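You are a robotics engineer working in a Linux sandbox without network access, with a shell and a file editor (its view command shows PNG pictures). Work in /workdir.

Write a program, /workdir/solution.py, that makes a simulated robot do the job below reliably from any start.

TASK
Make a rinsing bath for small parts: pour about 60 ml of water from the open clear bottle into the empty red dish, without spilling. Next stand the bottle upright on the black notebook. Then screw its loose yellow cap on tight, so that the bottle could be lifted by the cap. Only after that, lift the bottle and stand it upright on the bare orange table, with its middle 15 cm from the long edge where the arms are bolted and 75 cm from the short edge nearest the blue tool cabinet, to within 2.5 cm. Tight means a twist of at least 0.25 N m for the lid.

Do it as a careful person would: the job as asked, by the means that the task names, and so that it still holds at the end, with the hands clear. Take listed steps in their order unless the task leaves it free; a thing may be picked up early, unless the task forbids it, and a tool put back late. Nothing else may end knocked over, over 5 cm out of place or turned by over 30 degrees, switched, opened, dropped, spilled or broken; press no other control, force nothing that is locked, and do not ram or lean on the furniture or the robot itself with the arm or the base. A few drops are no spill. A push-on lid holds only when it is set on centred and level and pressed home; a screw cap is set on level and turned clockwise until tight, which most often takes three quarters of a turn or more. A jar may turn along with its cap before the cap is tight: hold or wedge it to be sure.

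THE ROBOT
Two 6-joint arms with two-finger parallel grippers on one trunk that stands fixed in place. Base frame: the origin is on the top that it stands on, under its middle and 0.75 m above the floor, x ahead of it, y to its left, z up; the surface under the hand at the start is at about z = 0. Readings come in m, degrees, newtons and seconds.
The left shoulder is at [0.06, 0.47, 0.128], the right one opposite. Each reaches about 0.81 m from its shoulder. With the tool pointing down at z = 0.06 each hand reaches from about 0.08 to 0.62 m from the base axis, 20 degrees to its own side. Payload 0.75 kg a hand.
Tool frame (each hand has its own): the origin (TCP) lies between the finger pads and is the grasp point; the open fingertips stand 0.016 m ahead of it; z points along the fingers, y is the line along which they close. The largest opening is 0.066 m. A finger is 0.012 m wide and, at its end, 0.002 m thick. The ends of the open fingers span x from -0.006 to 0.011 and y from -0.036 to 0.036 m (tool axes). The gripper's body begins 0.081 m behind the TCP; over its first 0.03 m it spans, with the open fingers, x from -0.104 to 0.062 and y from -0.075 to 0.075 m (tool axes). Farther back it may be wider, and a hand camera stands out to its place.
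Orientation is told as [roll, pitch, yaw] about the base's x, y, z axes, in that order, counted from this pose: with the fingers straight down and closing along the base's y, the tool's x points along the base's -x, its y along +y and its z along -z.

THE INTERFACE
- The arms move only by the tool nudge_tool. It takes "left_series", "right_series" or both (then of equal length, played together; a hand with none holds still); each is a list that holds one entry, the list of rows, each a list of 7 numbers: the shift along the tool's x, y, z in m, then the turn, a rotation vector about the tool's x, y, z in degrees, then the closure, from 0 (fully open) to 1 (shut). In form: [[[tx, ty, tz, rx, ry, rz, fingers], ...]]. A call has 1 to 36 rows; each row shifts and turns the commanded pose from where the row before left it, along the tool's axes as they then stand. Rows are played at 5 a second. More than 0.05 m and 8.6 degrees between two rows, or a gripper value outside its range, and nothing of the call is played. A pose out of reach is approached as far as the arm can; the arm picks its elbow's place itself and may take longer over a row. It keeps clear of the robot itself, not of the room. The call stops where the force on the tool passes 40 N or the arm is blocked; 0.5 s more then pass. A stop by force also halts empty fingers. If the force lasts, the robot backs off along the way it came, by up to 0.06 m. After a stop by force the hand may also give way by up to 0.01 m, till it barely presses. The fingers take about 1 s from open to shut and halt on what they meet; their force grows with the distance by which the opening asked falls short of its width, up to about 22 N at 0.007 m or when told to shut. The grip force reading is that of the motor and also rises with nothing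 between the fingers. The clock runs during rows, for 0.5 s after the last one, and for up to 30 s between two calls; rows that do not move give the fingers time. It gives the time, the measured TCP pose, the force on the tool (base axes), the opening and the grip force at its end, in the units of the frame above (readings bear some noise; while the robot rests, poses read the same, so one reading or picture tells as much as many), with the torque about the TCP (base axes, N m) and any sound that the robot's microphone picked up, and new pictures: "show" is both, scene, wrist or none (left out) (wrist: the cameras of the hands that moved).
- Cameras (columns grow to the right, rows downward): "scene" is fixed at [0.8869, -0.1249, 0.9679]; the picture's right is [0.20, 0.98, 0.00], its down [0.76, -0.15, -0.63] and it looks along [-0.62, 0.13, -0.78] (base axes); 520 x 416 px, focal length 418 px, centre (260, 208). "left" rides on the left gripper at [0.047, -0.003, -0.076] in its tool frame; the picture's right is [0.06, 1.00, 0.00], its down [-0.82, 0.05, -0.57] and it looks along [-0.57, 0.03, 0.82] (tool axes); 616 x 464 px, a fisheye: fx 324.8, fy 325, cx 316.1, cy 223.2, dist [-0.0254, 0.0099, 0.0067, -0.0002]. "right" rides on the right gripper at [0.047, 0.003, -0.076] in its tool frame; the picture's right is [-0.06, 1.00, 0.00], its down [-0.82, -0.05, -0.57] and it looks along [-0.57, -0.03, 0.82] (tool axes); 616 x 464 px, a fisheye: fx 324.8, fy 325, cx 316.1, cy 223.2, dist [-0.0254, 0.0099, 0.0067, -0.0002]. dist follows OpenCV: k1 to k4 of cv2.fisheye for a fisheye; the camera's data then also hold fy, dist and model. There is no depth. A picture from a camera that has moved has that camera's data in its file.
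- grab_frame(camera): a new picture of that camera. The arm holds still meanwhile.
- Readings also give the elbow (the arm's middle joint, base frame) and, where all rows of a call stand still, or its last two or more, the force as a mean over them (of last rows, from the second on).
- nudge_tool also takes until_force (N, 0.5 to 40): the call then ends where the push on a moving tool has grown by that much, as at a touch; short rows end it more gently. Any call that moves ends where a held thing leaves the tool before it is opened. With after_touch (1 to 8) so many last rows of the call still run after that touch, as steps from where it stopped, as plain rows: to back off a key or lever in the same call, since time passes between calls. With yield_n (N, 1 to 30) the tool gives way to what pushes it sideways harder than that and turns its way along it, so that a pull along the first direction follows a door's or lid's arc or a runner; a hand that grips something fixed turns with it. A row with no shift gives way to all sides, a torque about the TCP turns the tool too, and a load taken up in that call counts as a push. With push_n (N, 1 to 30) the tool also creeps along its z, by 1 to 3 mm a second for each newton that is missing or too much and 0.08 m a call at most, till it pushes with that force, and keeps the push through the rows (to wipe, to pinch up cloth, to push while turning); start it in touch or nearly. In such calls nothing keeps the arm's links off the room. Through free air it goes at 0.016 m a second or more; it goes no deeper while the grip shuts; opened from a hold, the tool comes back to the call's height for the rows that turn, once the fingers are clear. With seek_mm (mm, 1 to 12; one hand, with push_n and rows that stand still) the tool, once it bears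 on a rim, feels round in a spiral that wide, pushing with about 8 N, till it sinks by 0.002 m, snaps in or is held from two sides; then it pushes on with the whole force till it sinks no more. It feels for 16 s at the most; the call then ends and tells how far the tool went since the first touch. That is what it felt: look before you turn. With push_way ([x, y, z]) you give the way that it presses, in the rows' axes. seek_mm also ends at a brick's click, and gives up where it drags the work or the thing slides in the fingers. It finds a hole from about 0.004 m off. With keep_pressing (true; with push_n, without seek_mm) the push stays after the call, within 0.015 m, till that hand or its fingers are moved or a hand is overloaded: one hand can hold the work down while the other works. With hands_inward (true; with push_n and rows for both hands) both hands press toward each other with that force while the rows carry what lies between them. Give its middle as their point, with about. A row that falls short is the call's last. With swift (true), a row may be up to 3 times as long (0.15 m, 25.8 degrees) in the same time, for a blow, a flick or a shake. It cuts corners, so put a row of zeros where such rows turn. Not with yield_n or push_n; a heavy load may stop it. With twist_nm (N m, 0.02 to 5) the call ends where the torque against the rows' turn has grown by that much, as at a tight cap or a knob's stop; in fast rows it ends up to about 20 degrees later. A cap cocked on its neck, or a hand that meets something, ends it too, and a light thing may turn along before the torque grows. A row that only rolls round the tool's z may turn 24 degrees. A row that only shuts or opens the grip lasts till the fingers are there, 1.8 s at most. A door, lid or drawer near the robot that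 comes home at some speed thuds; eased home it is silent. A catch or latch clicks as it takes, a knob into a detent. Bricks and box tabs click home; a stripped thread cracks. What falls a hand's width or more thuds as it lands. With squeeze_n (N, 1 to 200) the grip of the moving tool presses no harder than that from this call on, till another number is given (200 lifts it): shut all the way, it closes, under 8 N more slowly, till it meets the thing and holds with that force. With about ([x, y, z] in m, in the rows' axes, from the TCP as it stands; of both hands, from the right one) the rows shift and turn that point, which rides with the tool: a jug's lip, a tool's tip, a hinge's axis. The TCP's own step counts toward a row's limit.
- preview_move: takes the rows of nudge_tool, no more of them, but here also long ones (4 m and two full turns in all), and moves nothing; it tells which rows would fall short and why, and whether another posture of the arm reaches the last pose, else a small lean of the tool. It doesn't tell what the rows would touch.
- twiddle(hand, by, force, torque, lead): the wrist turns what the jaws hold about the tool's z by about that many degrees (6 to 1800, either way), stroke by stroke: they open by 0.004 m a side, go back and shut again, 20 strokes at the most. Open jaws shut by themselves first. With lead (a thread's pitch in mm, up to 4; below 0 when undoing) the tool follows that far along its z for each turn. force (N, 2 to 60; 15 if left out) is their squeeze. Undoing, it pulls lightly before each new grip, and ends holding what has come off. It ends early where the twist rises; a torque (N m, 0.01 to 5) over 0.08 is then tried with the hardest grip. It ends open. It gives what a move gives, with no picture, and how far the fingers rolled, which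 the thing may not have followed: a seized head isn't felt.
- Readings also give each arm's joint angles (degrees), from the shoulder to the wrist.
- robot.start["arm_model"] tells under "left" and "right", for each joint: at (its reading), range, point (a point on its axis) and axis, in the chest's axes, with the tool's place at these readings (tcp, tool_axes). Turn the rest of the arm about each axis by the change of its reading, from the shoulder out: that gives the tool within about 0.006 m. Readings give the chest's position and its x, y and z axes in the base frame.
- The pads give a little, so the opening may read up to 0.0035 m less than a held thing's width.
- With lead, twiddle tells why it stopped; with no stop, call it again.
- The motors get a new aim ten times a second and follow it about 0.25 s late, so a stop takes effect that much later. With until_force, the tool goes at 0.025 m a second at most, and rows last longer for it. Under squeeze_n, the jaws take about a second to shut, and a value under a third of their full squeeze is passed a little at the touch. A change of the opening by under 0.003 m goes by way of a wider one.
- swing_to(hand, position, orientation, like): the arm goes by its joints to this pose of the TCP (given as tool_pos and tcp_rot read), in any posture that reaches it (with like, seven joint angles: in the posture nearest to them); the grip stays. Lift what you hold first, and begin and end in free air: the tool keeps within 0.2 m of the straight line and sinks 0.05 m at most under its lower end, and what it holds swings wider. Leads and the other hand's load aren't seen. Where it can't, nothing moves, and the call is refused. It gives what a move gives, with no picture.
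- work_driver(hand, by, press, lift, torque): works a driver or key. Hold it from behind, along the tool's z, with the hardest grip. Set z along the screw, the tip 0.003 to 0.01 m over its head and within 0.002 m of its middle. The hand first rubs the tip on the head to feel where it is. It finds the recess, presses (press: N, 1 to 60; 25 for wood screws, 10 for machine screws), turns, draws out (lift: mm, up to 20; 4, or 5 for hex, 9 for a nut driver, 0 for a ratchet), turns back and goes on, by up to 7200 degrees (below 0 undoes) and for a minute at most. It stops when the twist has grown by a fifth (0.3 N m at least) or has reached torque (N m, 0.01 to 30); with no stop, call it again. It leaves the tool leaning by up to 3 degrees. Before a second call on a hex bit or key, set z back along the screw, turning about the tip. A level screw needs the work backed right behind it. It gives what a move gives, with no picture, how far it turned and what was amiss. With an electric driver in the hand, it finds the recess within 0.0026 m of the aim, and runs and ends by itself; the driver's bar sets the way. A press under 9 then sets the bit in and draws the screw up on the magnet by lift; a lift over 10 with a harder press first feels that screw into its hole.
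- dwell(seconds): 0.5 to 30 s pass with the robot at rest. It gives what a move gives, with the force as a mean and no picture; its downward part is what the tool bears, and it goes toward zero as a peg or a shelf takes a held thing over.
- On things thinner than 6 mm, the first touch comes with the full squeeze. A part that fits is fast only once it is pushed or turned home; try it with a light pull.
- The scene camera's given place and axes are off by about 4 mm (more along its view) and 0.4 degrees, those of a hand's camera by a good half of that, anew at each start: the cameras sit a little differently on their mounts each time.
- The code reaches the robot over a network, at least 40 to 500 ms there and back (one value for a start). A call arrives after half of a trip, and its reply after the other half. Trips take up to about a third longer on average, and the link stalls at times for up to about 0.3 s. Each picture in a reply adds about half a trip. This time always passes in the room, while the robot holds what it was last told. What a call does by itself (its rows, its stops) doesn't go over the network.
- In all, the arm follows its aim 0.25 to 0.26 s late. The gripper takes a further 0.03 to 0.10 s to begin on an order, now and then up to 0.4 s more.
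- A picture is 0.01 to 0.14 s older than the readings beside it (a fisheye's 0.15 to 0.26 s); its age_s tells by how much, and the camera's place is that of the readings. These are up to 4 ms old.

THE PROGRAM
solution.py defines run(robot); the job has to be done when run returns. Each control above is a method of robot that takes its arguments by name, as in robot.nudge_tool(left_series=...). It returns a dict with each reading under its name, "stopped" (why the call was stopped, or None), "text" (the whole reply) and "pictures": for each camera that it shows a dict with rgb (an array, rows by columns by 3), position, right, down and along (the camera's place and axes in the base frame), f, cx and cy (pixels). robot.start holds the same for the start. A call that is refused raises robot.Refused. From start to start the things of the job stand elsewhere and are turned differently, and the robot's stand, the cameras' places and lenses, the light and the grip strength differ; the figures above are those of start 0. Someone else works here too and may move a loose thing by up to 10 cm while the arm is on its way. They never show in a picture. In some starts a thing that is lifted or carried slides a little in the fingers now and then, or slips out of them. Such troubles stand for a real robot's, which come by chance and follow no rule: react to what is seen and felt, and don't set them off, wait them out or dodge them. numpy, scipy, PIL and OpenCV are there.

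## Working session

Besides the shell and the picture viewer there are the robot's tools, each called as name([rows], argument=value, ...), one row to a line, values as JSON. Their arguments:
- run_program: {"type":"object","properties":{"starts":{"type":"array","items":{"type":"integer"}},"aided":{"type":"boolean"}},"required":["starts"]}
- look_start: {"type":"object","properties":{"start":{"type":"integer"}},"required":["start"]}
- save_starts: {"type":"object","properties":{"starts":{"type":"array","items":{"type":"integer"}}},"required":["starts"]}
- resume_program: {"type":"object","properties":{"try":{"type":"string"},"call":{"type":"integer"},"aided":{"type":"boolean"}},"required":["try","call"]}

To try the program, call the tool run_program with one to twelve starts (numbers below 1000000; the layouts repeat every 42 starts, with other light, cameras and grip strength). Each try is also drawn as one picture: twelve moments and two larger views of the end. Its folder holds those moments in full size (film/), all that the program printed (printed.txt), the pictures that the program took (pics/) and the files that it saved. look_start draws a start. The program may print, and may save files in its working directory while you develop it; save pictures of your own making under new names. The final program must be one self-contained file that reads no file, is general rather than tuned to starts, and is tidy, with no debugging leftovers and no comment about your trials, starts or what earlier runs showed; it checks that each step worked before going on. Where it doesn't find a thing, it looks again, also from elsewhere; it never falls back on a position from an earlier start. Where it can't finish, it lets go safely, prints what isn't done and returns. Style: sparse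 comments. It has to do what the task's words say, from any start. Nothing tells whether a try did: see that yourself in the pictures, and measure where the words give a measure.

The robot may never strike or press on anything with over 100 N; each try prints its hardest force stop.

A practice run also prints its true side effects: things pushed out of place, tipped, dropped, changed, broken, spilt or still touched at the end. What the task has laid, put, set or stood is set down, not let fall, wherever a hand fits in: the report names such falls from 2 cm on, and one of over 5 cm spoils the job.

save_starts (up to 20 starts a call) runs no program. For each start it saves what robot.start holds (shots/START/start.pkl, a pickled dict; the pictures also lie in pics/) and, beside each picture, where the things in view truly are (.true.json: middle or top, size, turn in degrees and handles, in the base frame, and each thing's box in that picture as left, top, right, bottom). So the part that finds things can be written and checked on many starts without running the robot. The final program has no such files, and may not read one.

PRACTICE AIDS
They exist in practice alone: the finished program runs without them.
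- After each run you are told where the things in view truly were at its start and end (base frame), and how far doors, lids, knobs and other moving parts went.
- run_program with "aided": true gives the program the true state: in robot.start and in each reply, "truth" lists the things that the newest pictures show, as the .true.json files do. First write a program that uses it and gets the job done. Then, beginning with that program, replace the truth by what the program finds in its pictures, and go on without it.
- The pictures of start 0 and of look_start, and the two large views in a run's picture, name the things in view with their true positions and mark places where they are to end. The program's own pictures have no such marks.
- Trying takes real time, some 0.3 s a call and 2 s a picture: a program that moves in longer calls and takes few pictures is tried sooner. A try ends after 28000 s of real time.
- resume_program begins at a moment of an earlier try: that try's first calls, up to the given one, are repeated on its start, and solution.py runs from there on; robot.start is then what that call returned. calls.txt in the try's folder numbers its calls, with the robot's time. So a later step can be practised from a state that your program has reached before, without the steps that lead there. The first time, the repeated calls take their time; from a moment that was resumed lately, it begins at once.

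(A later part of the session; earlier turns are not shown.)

run_program(starts=[3,8,9,10,11,12], aided=true)

```text
start 3: the program ran to its end; ended at 618 s after 427 calls; force stops 2, the hardest at 40 N; side effects: none; picture: runs/033_start3/film.png
truly, at the start (base frame, m): water bottle middle [0.1, -0.127, 0.107], turned -123.0 degrees; red parts dish middle [0.23, -0.357, 0.023], turned -90.0 degrees; notebook middle [0.409, -0.338, 0.013], turned 121.0 degrees; table front strip top [0.04, 0.15, 0.0], turned -90.0 degrees; front port wheel middle [0.455, 0.376, 0.144], turned to -0.0 degrees (shut 0.0, open 360.0); rear port wheel middle [0.404, -0.09, 0.178], turned to -0.0 degrees (shut 0.0, open 360.0); mouse cord middle [0.387, 0.45, 0.006]; lid middle [0.08, -0.3, 0.007], turned -90.0 degrees; mouse scroll wheel middle [0.365, 0.244, 0.025], turned to 0.0 degrees (shut 0.0, open 360.0); small cutting mat middle [0.49, -0.276, 0.005], turned -89.0 degrees; green wire spool middle [0.572, 0.375, 0.056], turned -90.0 degrees; pendant reverse key middle [0.306, 0.741, 0.033], slid to -0.0 (shut 0.0, open 0.002); computer mouse middle [0.357, 0.213, 0.019], turned -106.0 degrees; pendant power knob middle [0.258, 0.764, 0.037], turned to 0.0 degrees (shut 0.0, open 90.0); pendant spin key middle [0.302, 0.77, 0.033], slid to -0.0 (shut 0.0, open 0.002); radio pendant middle [0.327, 0.774, 0.015], turned -82.0 degrees
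truly, at the end (base frame, m): water bottle middle [0.054, -0.261, 0.107], turned 93.0 degrees; red parts dish middle [0.23, -0.357, 0.023], turned -90.0 degrees; notebook middle [0.409, -0.337, 0.013], turned 120.0 degrees; table front strip top [0.04, 0.15, 0.0], turned -90.0 degrees; lid middle [0.054, -0.261, 0.21], turned 34.0 degrees; front port wheel middle [0.455, 0.376, 0.144], turned to -0.0 degrees (shut 0.0, open 360.0); rear port wheel middle [0.404, -0.09, 0.178], turned to -0.0 degrees (shut 0.0, open 360.0); mouse cord middle [0.387, 0.45, 0.006]; small cutting mat middle [0.49, -0.276, 0.005], turned -89.0 degrees; computer mouse middle [0.357, 0.213, 0.019], turned -106.0 degrees; radio pendant middle [0.327, 0.774, 0.015], turned -82.0 degrees
truly, parts that move: front port wheel turns from 0 (shut) to 360 (open) degrees: -0 at the start, -0 to -0 on the way, -0 at the end; rear port wheel turns from 0 (shut) to 360 (open) degrees: -0 at the start, -0 to -0 on the way, -0 at the end; mouse scroll wheel turns from 0 (shut) to 360 (open) degrees: 0 at the start, 0 to 0 on the way, 0 at the end; pendant reverse key slides from 0 (shut) to 2 (open) mm: -0 at the start, -0 to -0 on the way, -0 at the end; pendant power knob turns from 0 (shut) to 90 (open) degrees: 0 at the start, 0 to 0 on the way, 0 at the end; pendant spin key slides from 0 (shut) to 2 (open) mm: -0 at the start, -0 to -0 on the way, -0 at the end; pendant forward key slides from 0 (shut) to 2 (open) mm: -0 at the start, -0 to -0 on the way, -0 at the end
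ok 61 -65 0.009

start 8: the program ran to its end; ended at 711 s after 320 calls; force stops 0; side effects: none; picture: runs/033_start8/film.png
truly, at the start (base frame, m): water bottle middle [0.109, -0.211, 0.107], turned 18.0 degrees; red parts dish middle [0.23, -0.357, 0.023], turned -90.0 degrees; notebook middle [0.399, -0.236, 0.013], turned -62.0 degrees; table front strip top [0.04, 0.15, 0.0], turned -90.0 degrees; front port wheel middle [0.455, 0.376, 0.144], turned to -0.0 degrees (shut 0.0, open 360.0); rear port wheel middle [0.404, -0.09, 0.178], turned to -0.0 degrees (shut 0.0, open 360.0); mouse cord middle [0.387, 0.45, 0.006]; mouse scroll wheel middle [0.365, 0.244, 0.025], turned to 0.0 degrees (shut 0.0, open 360.0); small cutting mat middle [0.49, -0.276, 0.005], turned -89.0 degrees; pendant reverse key middle [0.306, 0.741, 0.033], slid to -0.0 (shut 0.0, open 0.002); lid middle [0.08, -0.3, 0.007], turned -90.0 degrees; computer mouse middle [0.357, 0.213, 0.019], turned -106.0 degrees; pendant power knob middle [0.258, 0.764, 0.037], turned to 0.0 degrees (shut 0.0, open 90.0); pendant spin key middle [0.302, 0.77, 0.033], slid to -0.0 (shut 0.0, open 0.002); radio pendant middle [0.327, 0.774, 0.015], turned -82.0 degrees; pendant forward key middle [0.298, 0.8, 0.033], slid to -0.0 (shut 0.0, open 0.002)
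truly, at the end (base frame, m): water bottle middle [0.106, -0.216, 0.107], turned 7.0 degrees; red parts dish middle [0.23, -0.357, 0.023], turned -90.0 degrees; notebook middle [0.399, -0.236, 0.013], turned -62.0 degrees; table front strip top [0.04, 0.15, 0.0], turned -90.0 degrees; front port wheel middle [0.455, 0.376, 0.144], turned to -0.0 degrees (shut 0.0, open 360.0); lid middle [0.08, -0.3, 0.007], turned -90.0 degrees; rear port wheel middle [0.404, -0.09, 0.178], turned to -0.0 degrees (shut 0.0, open 360.0); mouse cord middle [0.387, 0.45, 0.006]; computer mouse middle [0.357, 0.213, 0.019], turned -106.0 degrees; pendant power knob middle [0.258, 0.764, 0.037], turned to 0.0 degrees (shut 0.0, open 90.0); radio pendant middle [0.327, 0.774, 0.015], turned -82.0 degrees; small cutting mat middle [0.49, -0.276, 0.005], turned -89.0 degrees
truly, parts that move: front port wheel turns from 0 (shut) to 360 (open) degrees: -0 at the start, -0 to -0 on the way, -0 at the end; rear port wheel turns from 0 (shut) to 360 (open) degrees: -0 at the start, -0 to -0 on the way, -0 at the end; mouse scroll wheel turns from 0 (shut) to 360 (open) degrees: 0 at the start, 0 to 0 on the way, 0 at the end; pendant reverse key slides from 0 (shut) to 2 (open) mm: -0 at the start, -0 to -0 on the way, -0 at the end; pendant power knob turns from 0 (shut) to 90 (open) degrees: 0 at the start, 0 to 0 on the way, 0 at the end; pendant spin key slides from 0 (shut) to 2 (open) mm: -0 at the start, -0 to -0 on the way, -0 at the end; pendant forward key slides from 0 (shut) to 2 (open) mm: -0 at the start, -0 to -0 on the way, -0 at the end
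* pour the dish is not to be seen from the left hand
* pour the dish is not to be seen from the left hand
* pour the dish is not to be seen from the left hand
* pour the dish is not to be seen from the left hand
Not done: pour the water into the dish; stand the bottle on the notebook; screw the cap on tight; stand the bottle at its place on the table (the dish is not to be seen from the left hand).

start 9: the program ran to its end; ended at 1397 s after 1171 calls; force stops 8, the hardest at 40 N; side effects: none; picture: runs/033_start9/film.png
truly, at the start (base frame, m): water bottle middle [0.128, -0.079, 0.107], turned 120.0 degrees; red parts dish middle [0.23, -0.358, 0.023], turned -90.0 degrees; notebook middle [0.424, -0.33, 0.013], turned -43.0 degrees; table front strip top [0.04, 0.15, 0.0], turned -90.0 degrees; front port wheel middle [0.455, 0.376, 0.144], turned to -0.0 degrees (shut 0.0, open 360.0); rear port wheel middle [0.404, -0.09, 0.178], turned to -0.0 degrees (shut 0.0, open 360.0); mouse cord middle [0.387, 0.45, 0.006]; mouse scroll wheel middle [0.365, 0.244, 0.025], turned to 0.0 degrees (shut 0.0, open 360.0); small cutting mat middle [0.49, -0.276, 0.005], turned -89.0 degrees; lid middle [0.08, -0.3, 0.007], turned -90.0 degrees; pendant reverse key middle [0.306, 0.741, 0.033], slid to -0.0 (shut 0.0, open 0.002); computer mouse middle [0.357, 0.213, 0.019], turned -106.0 degrees; pendant power knob middle [0.259, 0.764, 0.037], turned to 0.0 degrees (shut 0.0, open 90.0); pendant spin key middle [0.302, 0.77, 0.033], slid to -0.0 (shut 0.0, open 0.002); deck screw middle [0.609, -0.012, 0.347], turned -90.0 degrees; radio pendant middle [0.327, 0.774, 0.015], turned -82.0 degrees
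truly, at the end (base frame, m): water bottle middle [0.399, -0.369, 0.125], turned 163.0 degrees; red parts dish middle [0.23, -0.356, 0.023], turned -90.0 degrees; notebook middle [0.425, -0.326, 0.013], turned -50.0 degrees; table front strip top [0.04, 0.15, 0.0], turned -90.0 degrees; lid middle [0.399, -0.369, 0.229], turned -144.0 degrees; front port wheel middle [0.455, 0.376, 0.144], turned to -0.0 degrees (shut 0.0, open 360.0); rear port wheel middle [0.404, -0.09, 0.178], turned to -0.0 degrees (shut 0.0, open 360.0); small cutting mat middle [0.49, -0.275, 0.005], turned -89.0 degrees; mouse cord middle [0.387, 0.45, 0.006]; large cutting mat middle [0.625, -0.259, 0.002], turned -89.0 degrees; short cross screwdriver middle [0.696, -0.527, 0.017], turned -3.0 degrees; green wire spool middle [0.572, 0.375, 0.056], turned -90.0 degrees; medium flat screwdriver middle [0.709, -0.557, 0.017], turned -3.0 degrees; deck screw middle [0.61, -0.012, 0.347], turned -90.0 degrees; red wire spool middle [0.617, -0.097, 0.046], turned -90.0 degrees; deck screw middle [0.61, 0.173, 0.347], turned -90.0 degrees
truly, parts that move: front port wheel turns from 0 (shut) to 360 (open) degrees: -0 at the start, -0 to -0 on the way, -0 at the end; rear port wheel turns from 0 (shut) to 360 (open) degrees: -0 at the start, -0 to -0 on the way, -0 at the end; mouse scroll wheel turns from 0 (shut) to 360 (open) degrees: 0 at the start, 0 to 0 on the way, 0 at the end; pendant reverse key slides from 0 (shut) to 2 (open) mm: -0 at the start, -0 to -0 on the way, -0 at the end; pendant power knob turns from 0 (shut) to 90 (open) degrees: 0 at the start, 0 to 0 on the way, 0 at the end; pendant spin key slides from 0 (shut) to 2 (open) mm: -0 at the start, -0 to -0 on the way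, -0 at the end; pendant forward key slides from 0 (shut) to 2 (open) mm: -0 at the start, -0 to -0 on the way, -0 at the end; battery isolator knob turns from 0 (shut) to 90 (open) degrees: 90 at the start, 90 to 90 on the way, 90 at the end
* tighten the cap is not tight
* tighten the cap is not tight
* tighten the cap is not tight
* tighten the cap is not tight
Not done: screw the cap on tight; stand the bottle at its place on the table (the cap is not tight).

start 10: the program ran to its end; ended at 561 s after 406 calls; force stops 1, the hardest at 40 N; side effects: none; picture: runs/033_start10/film.png
truly, at the start (base frame, m): water bottle middle [0.138, -0.098, 0.107], turned 14.0 degrees; red parts dish middle [0.23, -0.357, 0.023], turned -90.0 degrees; notebook middle [0.407, -0.276, 0.013], turned 133.0 degrees; table front strip top [0.04, 0.15, 0.0], turned -90.0 degrees; front port wheel middle [0.455, 0.376, 0.144], turned to -0.0 degrees (shut 0.0, open 360.0); mouse cord middle [0.387, 0.45, 0.006]; mouse scroll wheel middle [0.365, 0.244, 0.025], turned to 0.0 degrees (shut 0.0, open 360.0); pliers middle [0.29, -0.678, 0.008], turned -10.0 degrees; green wire spool middle [0.572, 0.375, 0.056], turned -90.0 degrees; pendant reverse key middle [0.306, 0.741, 0.033], slid to -0.0 (shut 0.0, open 0.002); computer mouse middle [0.357, 0.213, 0.019], turned -106.0 degrees; rear port wheel middle [0.404, -0.09, 0.178], turned to -0.0 degrees (shut 0.0, open 360.0); pendant power knob middle [0.258, 0.764, 0.037], turned to 0.0 degrees (shut 0.0, open 90.0); small cutting mat middle [0.49, -0.276, 0.005], turned -89.0 degrees; pendant spin key middle [0.302, 0.77, 0.033], slid to -0.0 (shut 0.0, open 0.002); radio pendant middle [0.327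, 0.774, 0.015], turned -82.0 degrees
truly, at the end (base frame, m): water bottle middle [0.051, -0.254, 0.107], turned -41.0 degrees; red parts dish middle [0.23, -0.357, 0.023], turned -90.0 degrees; notebook middle [0.408, -0.276, 0.013], turned 132.0 degrees; table front strip top [0.04, 0.15, 0.0], turned -90.0 degrees; front port wheel middle [0.455, 0.376, 0.144], turned to -0.0 degrees (shut 0.0, open 360.0); mouse cord middle [0.387, 0.45, 0.006]; lid middle [0.051, -0.254, 0.21], turned 101.0 degrees; green wire spool middle [0.572, 0.375, 0.056], turned -90.0 degrees; rear port wheel middle [0.404, -0.09, 0.178], turned to -0.0 degrees (shut 0.0, open 360.0); pliers middle [0.29, -0.678, 0.008], turned -10.0 degrees; computer mouse middle [0.357, 0.213, 0.019], turned -106.0 degrees; small cutting mat middle [0.49, -0.276, 0.005], turned -89.0 degrees
truly, parts that move: front port wheel turns from 0 (shut) to 360 (open) degrees: -0 at the start, -0 to -0 on the way, -0 at the end; mouse scroll wheel turns from 0 (shut) to 360 (open) degrees: 0 at the start, 0 to 0 on the way, 0 at the end; pendant reverse key slides from 0 (shut) to 2 (open) mm: -0 at the start, -0 to -0 on the way, -0 at the end; rear port wheel turns from 0 (shut) to 360 (open) degrees: -0 at the start, -0 to -0 on the way, -0 at the end; pendant power knob turns from 0 (shut) to 90 (open) degrees: 0 at the start, 0 to 0 on the way, 0 at the end; pendant spin key slides from 0 (shut) to 2 (open) mm: -0 at the start, -0 to -0 on the way, -0 at the end; pendant forward key slides from 0 (shut) to 2 (open) mm: -0 at the start, -0 to -0 on the way, -0 at the end; red stop button slides from 0 (shut) to 6 (open) mm: 0 at the start, 0 to 0 on the way, 0 at the end
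* take bottle the bottle has slid in the fingers
ok 57 -110 0.013

start 11: the program ran to its end; ended at 1006 s after 717 calls; force stops 5, the hardest at 40 N; side effects: none; picture: runs/033_start11/film.png
truly, at the start (base frame, m): water bottle middle [0.128, -0.075, 0.107], turned -3.0 degrees; red parts dish middle [0.23, -0.358, 0.023], turned -90.0 degrees; notebook middle [0.433, -0.254, 0.013], turned 60.0 degrees; table front strip top [0.04, 0.15, 0.0], turned -90.0 degrees; front port wheel middle [0.455, 0.376, 0.144], turned to -0.0 degrees (shut 0.0, open 360.0); rear port wheel middle [0.404, -0.09, 0.178], turned to -0.0 degrees (shut 0.0, open 360.0); mouse cord middle [0.387, 0.45, 0.006]; lid middle [0.08, -0.3, 0.007], turned -90.0 degrees; mouse scroll wheel middle [0.365, 0.244, 0.025], turned to 0.0 degrees (shut 0.0, open 360.0); green wire spool middle [0.572, 0.375, 0.056], turned -90.0 degrees; pendant reverse key middle [0.306, 0.741, 0.033], slid to -0.0 (shut 0.0, open 0.002); computer mouse middle [0.357, 0.213, 0.019], turned -106.0 degrees; small cutting mat middle [0.49, -0.276, 0.005], turned -89.0 degrees; pendant power knob middle [0.259, 0.764, 0.037], turned to 0.0 degrees (shut 0.0, open 90.0); pendant spin key middle [0.302, 0.77, 0.033], slid to -0.0 (shut 0.0, open 0.002)
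truly, at the end (base frame, m): water bottle middle [0.055, -0.256, 0.107], turned 113.0 degrees; red parts dish middle [0.23, -0.357, 0.023], turned -90.0 degrees; notebook middle [0.434, -0.253, 0.013], turned 58.0 degrees; table front strip top [0.04, 0.15, 0.0], turned -90.0 degrees; lid middle [0.055, -0.256, 0.21], turned -75.0 degrees; front port wheel middle [0.455, 0.376, 0.144], turned to -0.0 degrees (shut 0.0, open 360.0); rear port wheel middle [0.404, -0.09, 0.178], turned to -0.0 degrees (shut 0.0, open 360.0); mouse cord middle [0.387, 0.45, 0.006]; green wire spool middle [0.572, 0.375, 0.056], turned -90.0 degrees; computer mouse middle [0.357, 0.213, 0.019], turned -106.0 degrees; small cutting mat middle [0.49, -0.276, 0.005], turned -89.0 degrees
truly, parts that move: front port wheel turns from 0 (shut) to 360 (open) degrees: -0 at the start, -0 to -0 on the way, -0 at the end; rear port wheel turns from 0 (shut) to 360 (open) degrees: -0 at the start, -0 to -0 on the way, -0 at the end; mouse scroll wheel turns from 0 (shut) to 360 (open) degrees: 0 at the start, 0 to 0 on the way, 0 at the end; pendant reverse key slides from 0 (shut) to 2 (open) mm: -0 at the start, -0 to -0 on the way, -0 at the end; pendant power knob turns from 0 (shut) to 90 (open) degrees: 0 at the start, 0 to 0 on the way, 0 at the end; pendant spin key slides from 0 (shut) to 2 (open) mm: -0 at the start, -0 to -0 on the way, -0 at the end; red stop button slides from 0 (shut) to 6 (open) mm: 0 at the start, 0 to 0 on the way, 0 at the end; battery isolator knob turns from 0 (shut) to 90 (open) degrees: 90 at the start, 90 to 90 on the way, 90 at the end
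* seat cap a thing under the hand went out of sight
* seat cap a thing under the hand went out of sight
* tighten the cap is not tight
ok 62 -65 0.017

start 12: the program ran to its end; ended at 578 s after 383 calls; force stops 0; side effects: none; picture: runs/033_start12/film.png
truly, at the start (base frame, m): water bottle middle [0.118, -0.082, 0.107], turned -144.0 degrees; red parts dish middle [0.298, -0.404, 0.023], turned -91.0 degrees; notebook middle [0.471, -0.307, 0.013], turned -108.0 degrees; table front strip top [0.04, 0.15, 0.0], turned -90.0 degrees; front port wheel middle [0.455, 0.376, 0.144], turned to -0.0 degrees (shut 0.0, open 360.0); mouse cord middle [0.387, 0.45, 0.006]; mouse scroll wheel middle [0.365, 0.244, 0.025], turned to 0.0 degrees (shut 0.0, open 360.0); pliers middle [0.29, -0.678, 0.008], turned -10.0 degrees; rear port wheel middle [0.404, -0.09, 0.178], turned to -0.0 degrees (shut 0.0, open 360.0); pendant reverse key middle [0.306, 0.741, 0.033], slid to -0.0 (shut 0.0, open 0.002); small cutting mat middle [0.49, -0.276, 0.005], turned -89.0 degrees; computer mouse middle [0.357, 0.213, 0.019], turned -106.0 degrees; lid middle [0.08, -0.3, 0.007], turned -90.0 degrees; pendant power knob middle [0.258, 0.764, 0.037], turned to 0.0 degrees (shut 0.0, open 90.0); pendant spin key middle [0.302, 0.77, 0.033], slid to -0.0 (shut 0.0, open 0.002); radio pendant middle [0.327, 0.774, 0.015], turned -82.0 degrees
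truly, at the end (base frame, m): water bottle middle [0.46, -0.305, 0.125], turned 177.0 degrees; red parts dish middle [0.298, -0.404, 0.023], turned -91.0 degrees; notebook middle [0.471, -0.307, 0.013], turned -108.0 degrees; table front strip top [0.04, 0.15, 0.0], turned -90.0 degrees; front port wheel middle [0.455, 0.376, 0.144], turned to -0.0 degrees (shut 0.0, open 360.0); mouse cord middle [0.387, 0.45, 0.006]; lid middle [0.088, -0.292, 0.007], turned -88.0 degrees; green wire spool middle [0.572, 0.375, 0.056], turned -90.0 degrees; pendant reverse key middle [0.306, 0.741, 0.033], slid to -0.0 (shut 0.0, open 0.002); computer mouse middle [0.357, 0.213, 0.019], turned -106.0 degrees; pendant power knob middle [0.258, 0.764, 0.037], turned to 0.0 degrees (shut 0.0, open 90.0); pendant spin key middle [0.302, 0.77, 0.033], slid to -0.0 (shut 0.0, open 0.002); radio pendant middle [0.327, 0.774, 0.015], turned -82.0 degrees; pendant forward key middle [0.298, 0.8, 0.033], slid to -0.0 (shut 0.0, open 0.002); rear port wheel middle [0.404, -0.09, 0.178], turned to -0.0 degrees (shut 0.0, open 360.0)
truly, parts that move: front port wheel turns from 0 (shut) to 360 (open) degrees: -0 at the start, -0 to -0 on the way, -0 at the end; mouse scroll wheel turns from 0 (shut) to 360 (open) degrees: 0 at the start, 0 to 0 on the way, 0 at the end; rear port wheel turns from 0 (shut) to 360 (open) degrees: -0 at the start, -0 to -0 on the way, -0 at the end; pendant reverse key slides from 0 (shut) to 2 (open) mm: -0 at the start, -0 to -0 on the way, -0 at the end; pendant power knob turns from 0 (shut) to 90 (open) degrees: 0 at the start, 0 to 0 on the way, 0 at the end; pendant spin key slides from 0 (shut) to 2 (open) mm: -0 at the start, -0 to -0 on the way,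 -0 at the end; pendant forward key slides from 0 (shut) to 2 (open) mm: -0 at the start, -0 to -0 on the way, -0 at the end; drill chuck turns from 0 (shut) to 360 (open) degrees: -0 at the start, -0 to -0 on the way, -0 at the end
* seat cap a thing under the hand went out of sight
* screw the cap does not run down its thread
* locate cap the cap is not to be seen
* locate cap the cap is not to be seen
Not done: screw the cap on tight; stand the bottle at its place on the table (the cap is not to be seen).
```

```bash
cd /workdir; ls; wc -l src/*.py; cat src/a_base.py src/b_arm.py
```

```text
dev
pics
runs
shots
solution.py
src
start0
state.pkl
   87 src/a_base.py
  250 src/b_arm.py
  145 src/c_view.py
  199 src/d_find.py
   49 src/e_calib.py
  579 src/f_job.py
 1309 total
"""Pour 60 ml into the dish, cap the bottle on the notebook, then stand it at its place on the table."""
import cv2
import numpy as np
from scipy.ndimage import gaussian_filter1d
from scipy.optimize import least_squares
from scipy.spatial.transform import Rotation
import pickle  #D
np.set_printoptions(precision=4, suppress=True, linewidth=250)  #D
NOTES = []; TAG = ['']; JOB = []  #D
def tag(t):  #D
    TAG[0] = t; note('==', t); j = JOB[0]  #D
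    state = {k: v for k, v in vars(j).items() if k not in ('arm', 'eye', 'label')}  #D
    arms = [{k: v for k, v in vars(a).items() if k not in ('robot', 'reply')} for a in (j.arm, j.eye)]  #D
    with open('state.pkl', 'ab') as f: pickle.dump((t, max(j.arm.reply['t'], j.eye.reply['t']), state, arms, j.label and vars(j.label)), f)  #D
def note(*a):  #D
    if not NOTES: NOTES.append(open('notes.txt', 'w'))  #D
    print(*a, file=NOTES[0], flush=True)  #D

UP = np.array([0.0, 0.0, 1.0])


class Failed(Exception):
    pass


# ---------------------------------------------------------------- geometry

def turn(v):
    """Rotation matrix of a rotation vector in degrees."""
    return cv2.Rodrigues(np.radians(np.asarray(v, float)))[0]


def turn_of(R):
    return Rotation.from_matrix(R).as_rotvec(degrees=True)


def Ry(a):
    return turn([0, a, 0])


def Rz(a):
    return turn([0, 0, a])


def tool_axes(heading, down, roll=0.0):
    return Rz(heading) @ Ry(90 + down) @ Rz(roll)


def way(heading):
    return Rz(heading)[:, 0]


def bearing(v):
    return np.degrees(np.arctan2(v[1], v[0]))


def wrap(a):
    return (a + 180) % 360 - 180


def norm(v):
    return np.linalg.norm(v, axis=-1)


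def flat(v):
    return np.array([v[0], v[1], 0.0])


def circle(radius, z=0.0, n=72):
    a = np.linspace(0, 2 * np.pi, n, endpoint=False)
    return np.stack([radius * np.cos(a), radius * np.sin(a), np.full(n, z)], -1)


def grid(centre, half, step):
    axes = [c + np.arange(-h, h + 1e-9, step) if h else [c] for c, h in zip(centre, half)]
    return np.stack(np.meshgrid(*axes, indexing='ij'), -1).reshape(-1, 3)


def robust_fit(residual, x, scale, rounds=5):
    x = np.array(x, float)
    for _ in range(rounds):
        r = residual(x)
        J = np.stack([(residual(x + 1e-5 * e) - r) / 1e-5 for e in np.eye(len(x))], 1)
        w = 1 / np.sqrt(1 + (r / scale) ** 2)
        x -= np.linalg.lstsq(J * w[:, None], r * w, rcond=None)[0]
    return x


# ---------------------------------------------------------------- arms

UPPER_ARM = np.array([0.0595, 0.0, 0.3])
FOREARM, HAND = 0.3, 0.1997
OPEN, FINGERTIP = 0.066, 0.016
STIFFNESS = np.array([100, 200, 400, 30, 60, 10.4])  # N m per radian
MOVING_JOINTS = [0, 1, 3, 4, 5, 6]


def camera_pose(picture):
    axes = np.array([picture['right'], picture['down'], picture['along']], float).T
    return np.array(picture['position'], float), Rotation.from_matrix(axes).as_matrix()


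class Arm:
    """Moves one arm by aims in joint space, corrected for its joint offsets and its sag."""

    def __init__(self, robot, side):
        self.robot, self.side = robot, side
        model = robot.start['arm_model'][side]
        self.shoulder = np.array(model['point'][1]) + robot.start['chest position']
        self.range = np.array(model['range'])[MOVING_JOINTS]
        self.offset, self.lift = np.zeros(6), 0.0
        self.read(robot.start)
        self.closure = 0.0
        self.closure = 0.0 if self.width > 0.063 else 1.0 if self.reply[side + '_grip_force'] > 5 else 1 - self.width / 0.066  #D
        p, R = self.forward(self.q)
        c, axes = camera_pose(robot.start['pictures'][side]) if side in robot.start['pictures'] else camera_pose(robot.grab_frame(camera=side)['pictures'][side])  #D
        #R c, axes = camera_pose(robot.start['pictures'][side])
        self.read_mount = self.mount = (R.T @ (c - p), R.T @ axes)
        self.home = self.q.copy()
        self.resync()

    def forward(self, q):
        swing = Rz(q[0])
        fore = swing @ Ry(q[1] + q[2])
        R = fore @ Rz(q[3]) @ Ry(q[4]) @ Rz(q[5])
        return self.shoulder + swing @ Ry(q[1]) @ UPPER_ARM + fore[:, 2] * FOREARM + R[:, 2] * HAND, R

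    def inverse(self, p, R, near):
        wrist = p - R[:, 2] * HAND - self.shoulder
        far, upper = norm(wrist), norm(UPPER_ARM)

        def corner(a, b):
            return np.degrees(np.arccos(np.clip((a * a + far * far - b * b) / (2 * a * far), -1, 1)))

        lean = np.degrees(np.arccos(wrist[2] / far))
        q2 = lean - corner(upper, FOREARM) - np.degrees(np.arctan2(UPPER_ARM[0], UPPER_ARM[2]))
        fore = lean + corner(FOREARM, upper)
        M = (Rz(bearing(wrist)) @ Ry(fore)).T @ R
        a, b, c = bearing(M[:, 2]), np.degrees(np.arccos(np.clip(M[2, 2], -1, 1))), bearing([-M[2, 0], M[2, 1]])
        steps = [wrap(np.array(w) - near[3:]) for w in ((a, b, c), (a + 180, -b, c + 180))]
        return np.r_[bearing(wrist), q2, fore - q2, near[3:] + min(steps, key=lambda s: np.abs(s).sum())]

    def pose(self, q):
        p, R = self.forward(q)
        return p + UP * self.lift, R

    def solve(self, p, R, near=None):
        return self.inverse(p - UP * self.lift, R, self.goal if near is None else near)

    def facing(self, p, down=90.0, roll=0.0):
        """Joint angles with the tool at p, pointing away from the shoulder and down."""
        heading = bearing(p - self.shoulder)
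        return self.solve(p, tool_axes(heading, down, roll), np.array([heading, 0, 90, 0, 100, roll]))

    def sideways(self, p, down):
        """Joint angles with the tool at p, turned to the left far enough for the wrist to stay off the shoulder."""
        radial = bearing(p - self.shoulder)
        for heading in radial + np.arange(40, 120, 5):
            if norm(flat(p - self.shoulder) - way(heading) * HAND) > 0.16:
                break
        return self.solve(p, tool_axes(heading, down), np.array([radial, 0, 130, 100, 80, -120]))

    def polar(self, radius, heading, z):
        return flat(self.shoulder) + way(heading) * radius + UP * z

    def margin(self, q):
        """Degrees left to the nearest joint limit."""
        q = q - self.offset
        return min(np.minimum(q - self.range[:, 0], self.range[:, 1] - q).min(), q[2] - 20)

    def read(self, reply):
        self.reply = reply
        R = Rotation.from_euler('xyz', reply[self.side + '_tcp_rot'], degrees=True).as_matrix() @ Ry(180)
        joints = np.array(reply[self.side + '_joint angles'])[MOVING_JOINTS]
        self.q = self.inverse(np.array(reply[self.side + '_tool_pos']), R, joints)
        self.width = reply[self.side + '_width']
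        self.load, self.twist = reply[self.side + '_ft_force'][2], reply[self.side + '_ft_torque'][2]
        self.p, self.R = self.pose(self.q + self.offset)

    def resync(self):
        self.sent, self.goal, self.trim = self.q.copy(), self.q + self.offset, np.zeros(6)

    @property
    def aim(self):
        return self.pose(self.goal)

    def line(self, poses, step=0.03, swing=6.0):
        q, (p0, R0), path = self.goal, self.aim, []
        for p1, R1 in poses:
            spin = turn_of(R0.T @ R1)
            n = max(1, int(np.ceil(max(norm(p1 - p0) / step, norm(spin) / swing) - 1e-6)))
            for u in np.arange(1, n + 1) / n:
                q = self.solve(p0 + (p1 - p0) * u, R0 @ turn(spin * u), q)
                path.append(q)
            p0, R0 = p1, R1
        return path

    def arc(self, *stations, step=0.03, swing=7.0):
        path = []
        for a, b in zip((self.goal,) + stations, stations):
            poses = [self.forward(a + (b - a) * u) for u in np.linspace(0, 1, 9)]
            n = 8 * max(max(norm(s[0] - r[0]) / step, norm(turn_of(r[1].T @ s[1])) / swing)
                        for r, s in zip(poses, poses[1:]))
            n = int(max(n, np.abs(b - a).max() / (1.5 * swing))) + 1
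            path += [a + (b - a) * i / n for i in range(1, n + 1)]
        return path

    def play(self, path, **options):
        """Follow a path of joint angles. False if the robot stopped on the way."""
        if min(self.margin(q) for q in path) < -1:
            note('LIMIT', [q for q in path if self.margin(q) < -1][0])  #D
            raise Failed('a pose is out of reach')
        for first in range(0, len(path), 36):
            rows, (p0, R0) = [], self.forward(self.sent)
            for q in path[first:first + 36]:
                self.goal, self.sent = q, q - self.offset + self.trim
                p1, R1 = self.forward(self.sent)
                rows.append([float(x) for x in (*(R0.T @ (p1 - p0)), *turn_of(R0.T @ R1), self.closure)])
                p0, R0 = p1, R1
            self.read(self.robot.nudge_tool(**{self.side + '_series': [rows]}, **options))
            self.say('  .', len(rows))  #D
            if self.reply['stopped']:
                self.resync()
                return False
        return True

    def follow(self, path):
        if not self.play(path):
            raise Failed('the arm was stopped on its way')

    def go(self, p, R=None, step=0.03, swing=6.0):
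        self.follow(self.line([(p, self.aim[1] if R is None else R)], step, swing))

    def settle(self, tries=2, within=0.0015):
        for _ in range(tries):
            p, R = self.aim
            if norm(p - self.p) < within and norm(turn_of(self.R.T @ R)) < 0.6:
                break
            self.trim += self.goal - self.offset - self.q
            self.play([self.goal])

    def levers(self):
        """How far the tool goes for a radian of each joint."""
        p = self.forward(self.q)[0]
        return np.array([self.forward(self.q + np.degrees(1e-4) * e)[0] - p for e in np.eye(6)]) / 1e-4

    def coax(self, miss, within=0.0005):
        """Wind up the base and the wrist, which move in jerks, against a level miss. False if there is none."""
        levers = self.levers()[[0, 4], :2]
        short = np.linalg.solve(levers.T, miss[:2]) * norm(levers)
        step = np.sign(short) * np.maximum(0.6 * np.abs(short), 0.0005) * (np.abs(short) > within)
        self.trim[[0, 4]] += np.degrees(step / norm(levers))
        return step.any()

    def steer(self, p):
        for _ in range(20):
            if not self.coax(p - self.p):
                break
            self.follow([self.goal])

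    def descend(self, p):
        """Bring the upright tool down closely to p, learning on the way how far it trails."""
        self.go(p + UP * 0.022, step=0.008)
        for above in (0.013, 0.006):
            self.go(p + UP * above, step=0.003)
            self.trim += self.goal - self.offset - self.q
        self.go(p, step=0.002)
        self.steer(p)

    def roll(self, angle, swing=8.0):
        return self.arc(np.r_[self.goal[:5], angle], swing=swing)

    def touch_down(self, depth, step=0.002):
        """Go down until the tool stops following or bears on something. False if it met nothing."""
        heights, loads, span = [self.p[2]], [self.load], round(0.006 / step)
        for _ in range(int(depth / step)):
            if not self.play(self.line([(self.aim[0] - UP * step, self.aim[1])])):
                return True
            if len(heights) >= span and heights[-span] - self.p[2] < 0.0026:
                return True
            if self.load > max(15, np.median(loads[-5:]) + 7):
                return True
            heights.append(self.p[2])
            loads.append(self.load)
        return False

    def ease_up(self, height):
        floor = self.p[2]
        for _ in range(15):
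            if self.p[2] < floor + height:
                self.go(self.aim[0] + UP * 0.0015)

    def wound(self, newtons):
        """The change of aims that presses down so much harder and leaves the tool in its place."""
        return -np.degrees(self.levers()[:, 2] * newtons / STIFFNESS)

    def lean(self, newtons):
        self.trim += self.wound(newtons)
        return self.play([self.goal] * 2)

    def grip(self, closure):
        self.closure = closure
        self.play([self.goal])

    def wait(self, seconds):
        self.read(self.robot.dwell(seconds=seconds))

    def picture(self):
        """A new picture and the joint angles at which it was taken."""
        reply = self.robot.grab_frame(camera=self.side)  #D
        picture = reply['pictures'][self.side]  #D
        #R picture = self.robot.grab_frame(camera=self.side)['pictures'][self.side]
        c, axes = camera_pose(picture)
        R = axes @ self.read_mount[1].T
        self.q = self.inverse(c - R @ self.read_mount[0], R, self.q)
        self.p, self.R = self.pose(self.q + self.offset)
        self.keep(picture, reply.get('truth'))  #D
        return picture, self.q

    def camera(self, q):
        p, R = self.pose(q + self.offset)
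        return p + R @ self.mount[0], R @ self.mount[1]

    def look(self):
        picture, q = self.picture()
        return View(picture, *self.camera(q), self.width)

    def keep(self, picture, truth):  #D
        with open('log.pkl', 'ab') as f: pickle.dump(dict(side=self.side, pic=picture, q=self.q, cam=self.camera(self.q), p=self.p, R=self.R, truth=truth, closure=self.closure, width=self.width, tag=TAG[0], t=self.reply['t'], offset=self.offset, lift=self.lift, mount=self.mount), f)  #D
        NOTES.append(0) if NOTES else note('start')  #D
        note('  pic', len(NOTES) - 2, self.side, *[(t['name'][-6:], t['centre'], t.get('yaw'), t.get('tilt')) for t in truth or [] if t['name'] in ('water bottle', 'lid')])  #D

    def say(self, *tag):  #D
        d = self.reply; p, R = self.aim; s = self.side  #D
        extra = [l for l in d['text'].split('\n') if not l.startswith(('left_', 'right_', 'chest', 't:', 'right joints', 'left joints', 'stops so far'))]  #D
        note(*tag, s[0], 't', d['t'], 'p', self.p, 'e', np.round((p - self.p) * 1000, 1), np.round(turn_of(R @ self.R.T), 1), 'q', self.q.round(1), 'F', d[s + '_ft_force'], 'Tz', d[s + '_ft_torque'][2], 'S', '[0 0 0]', 'lag', (self.sent - self.q).round(2), 'w', self.width, d[s + '_grip_force'], d['stopped'] or '', *extra)  #D
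```

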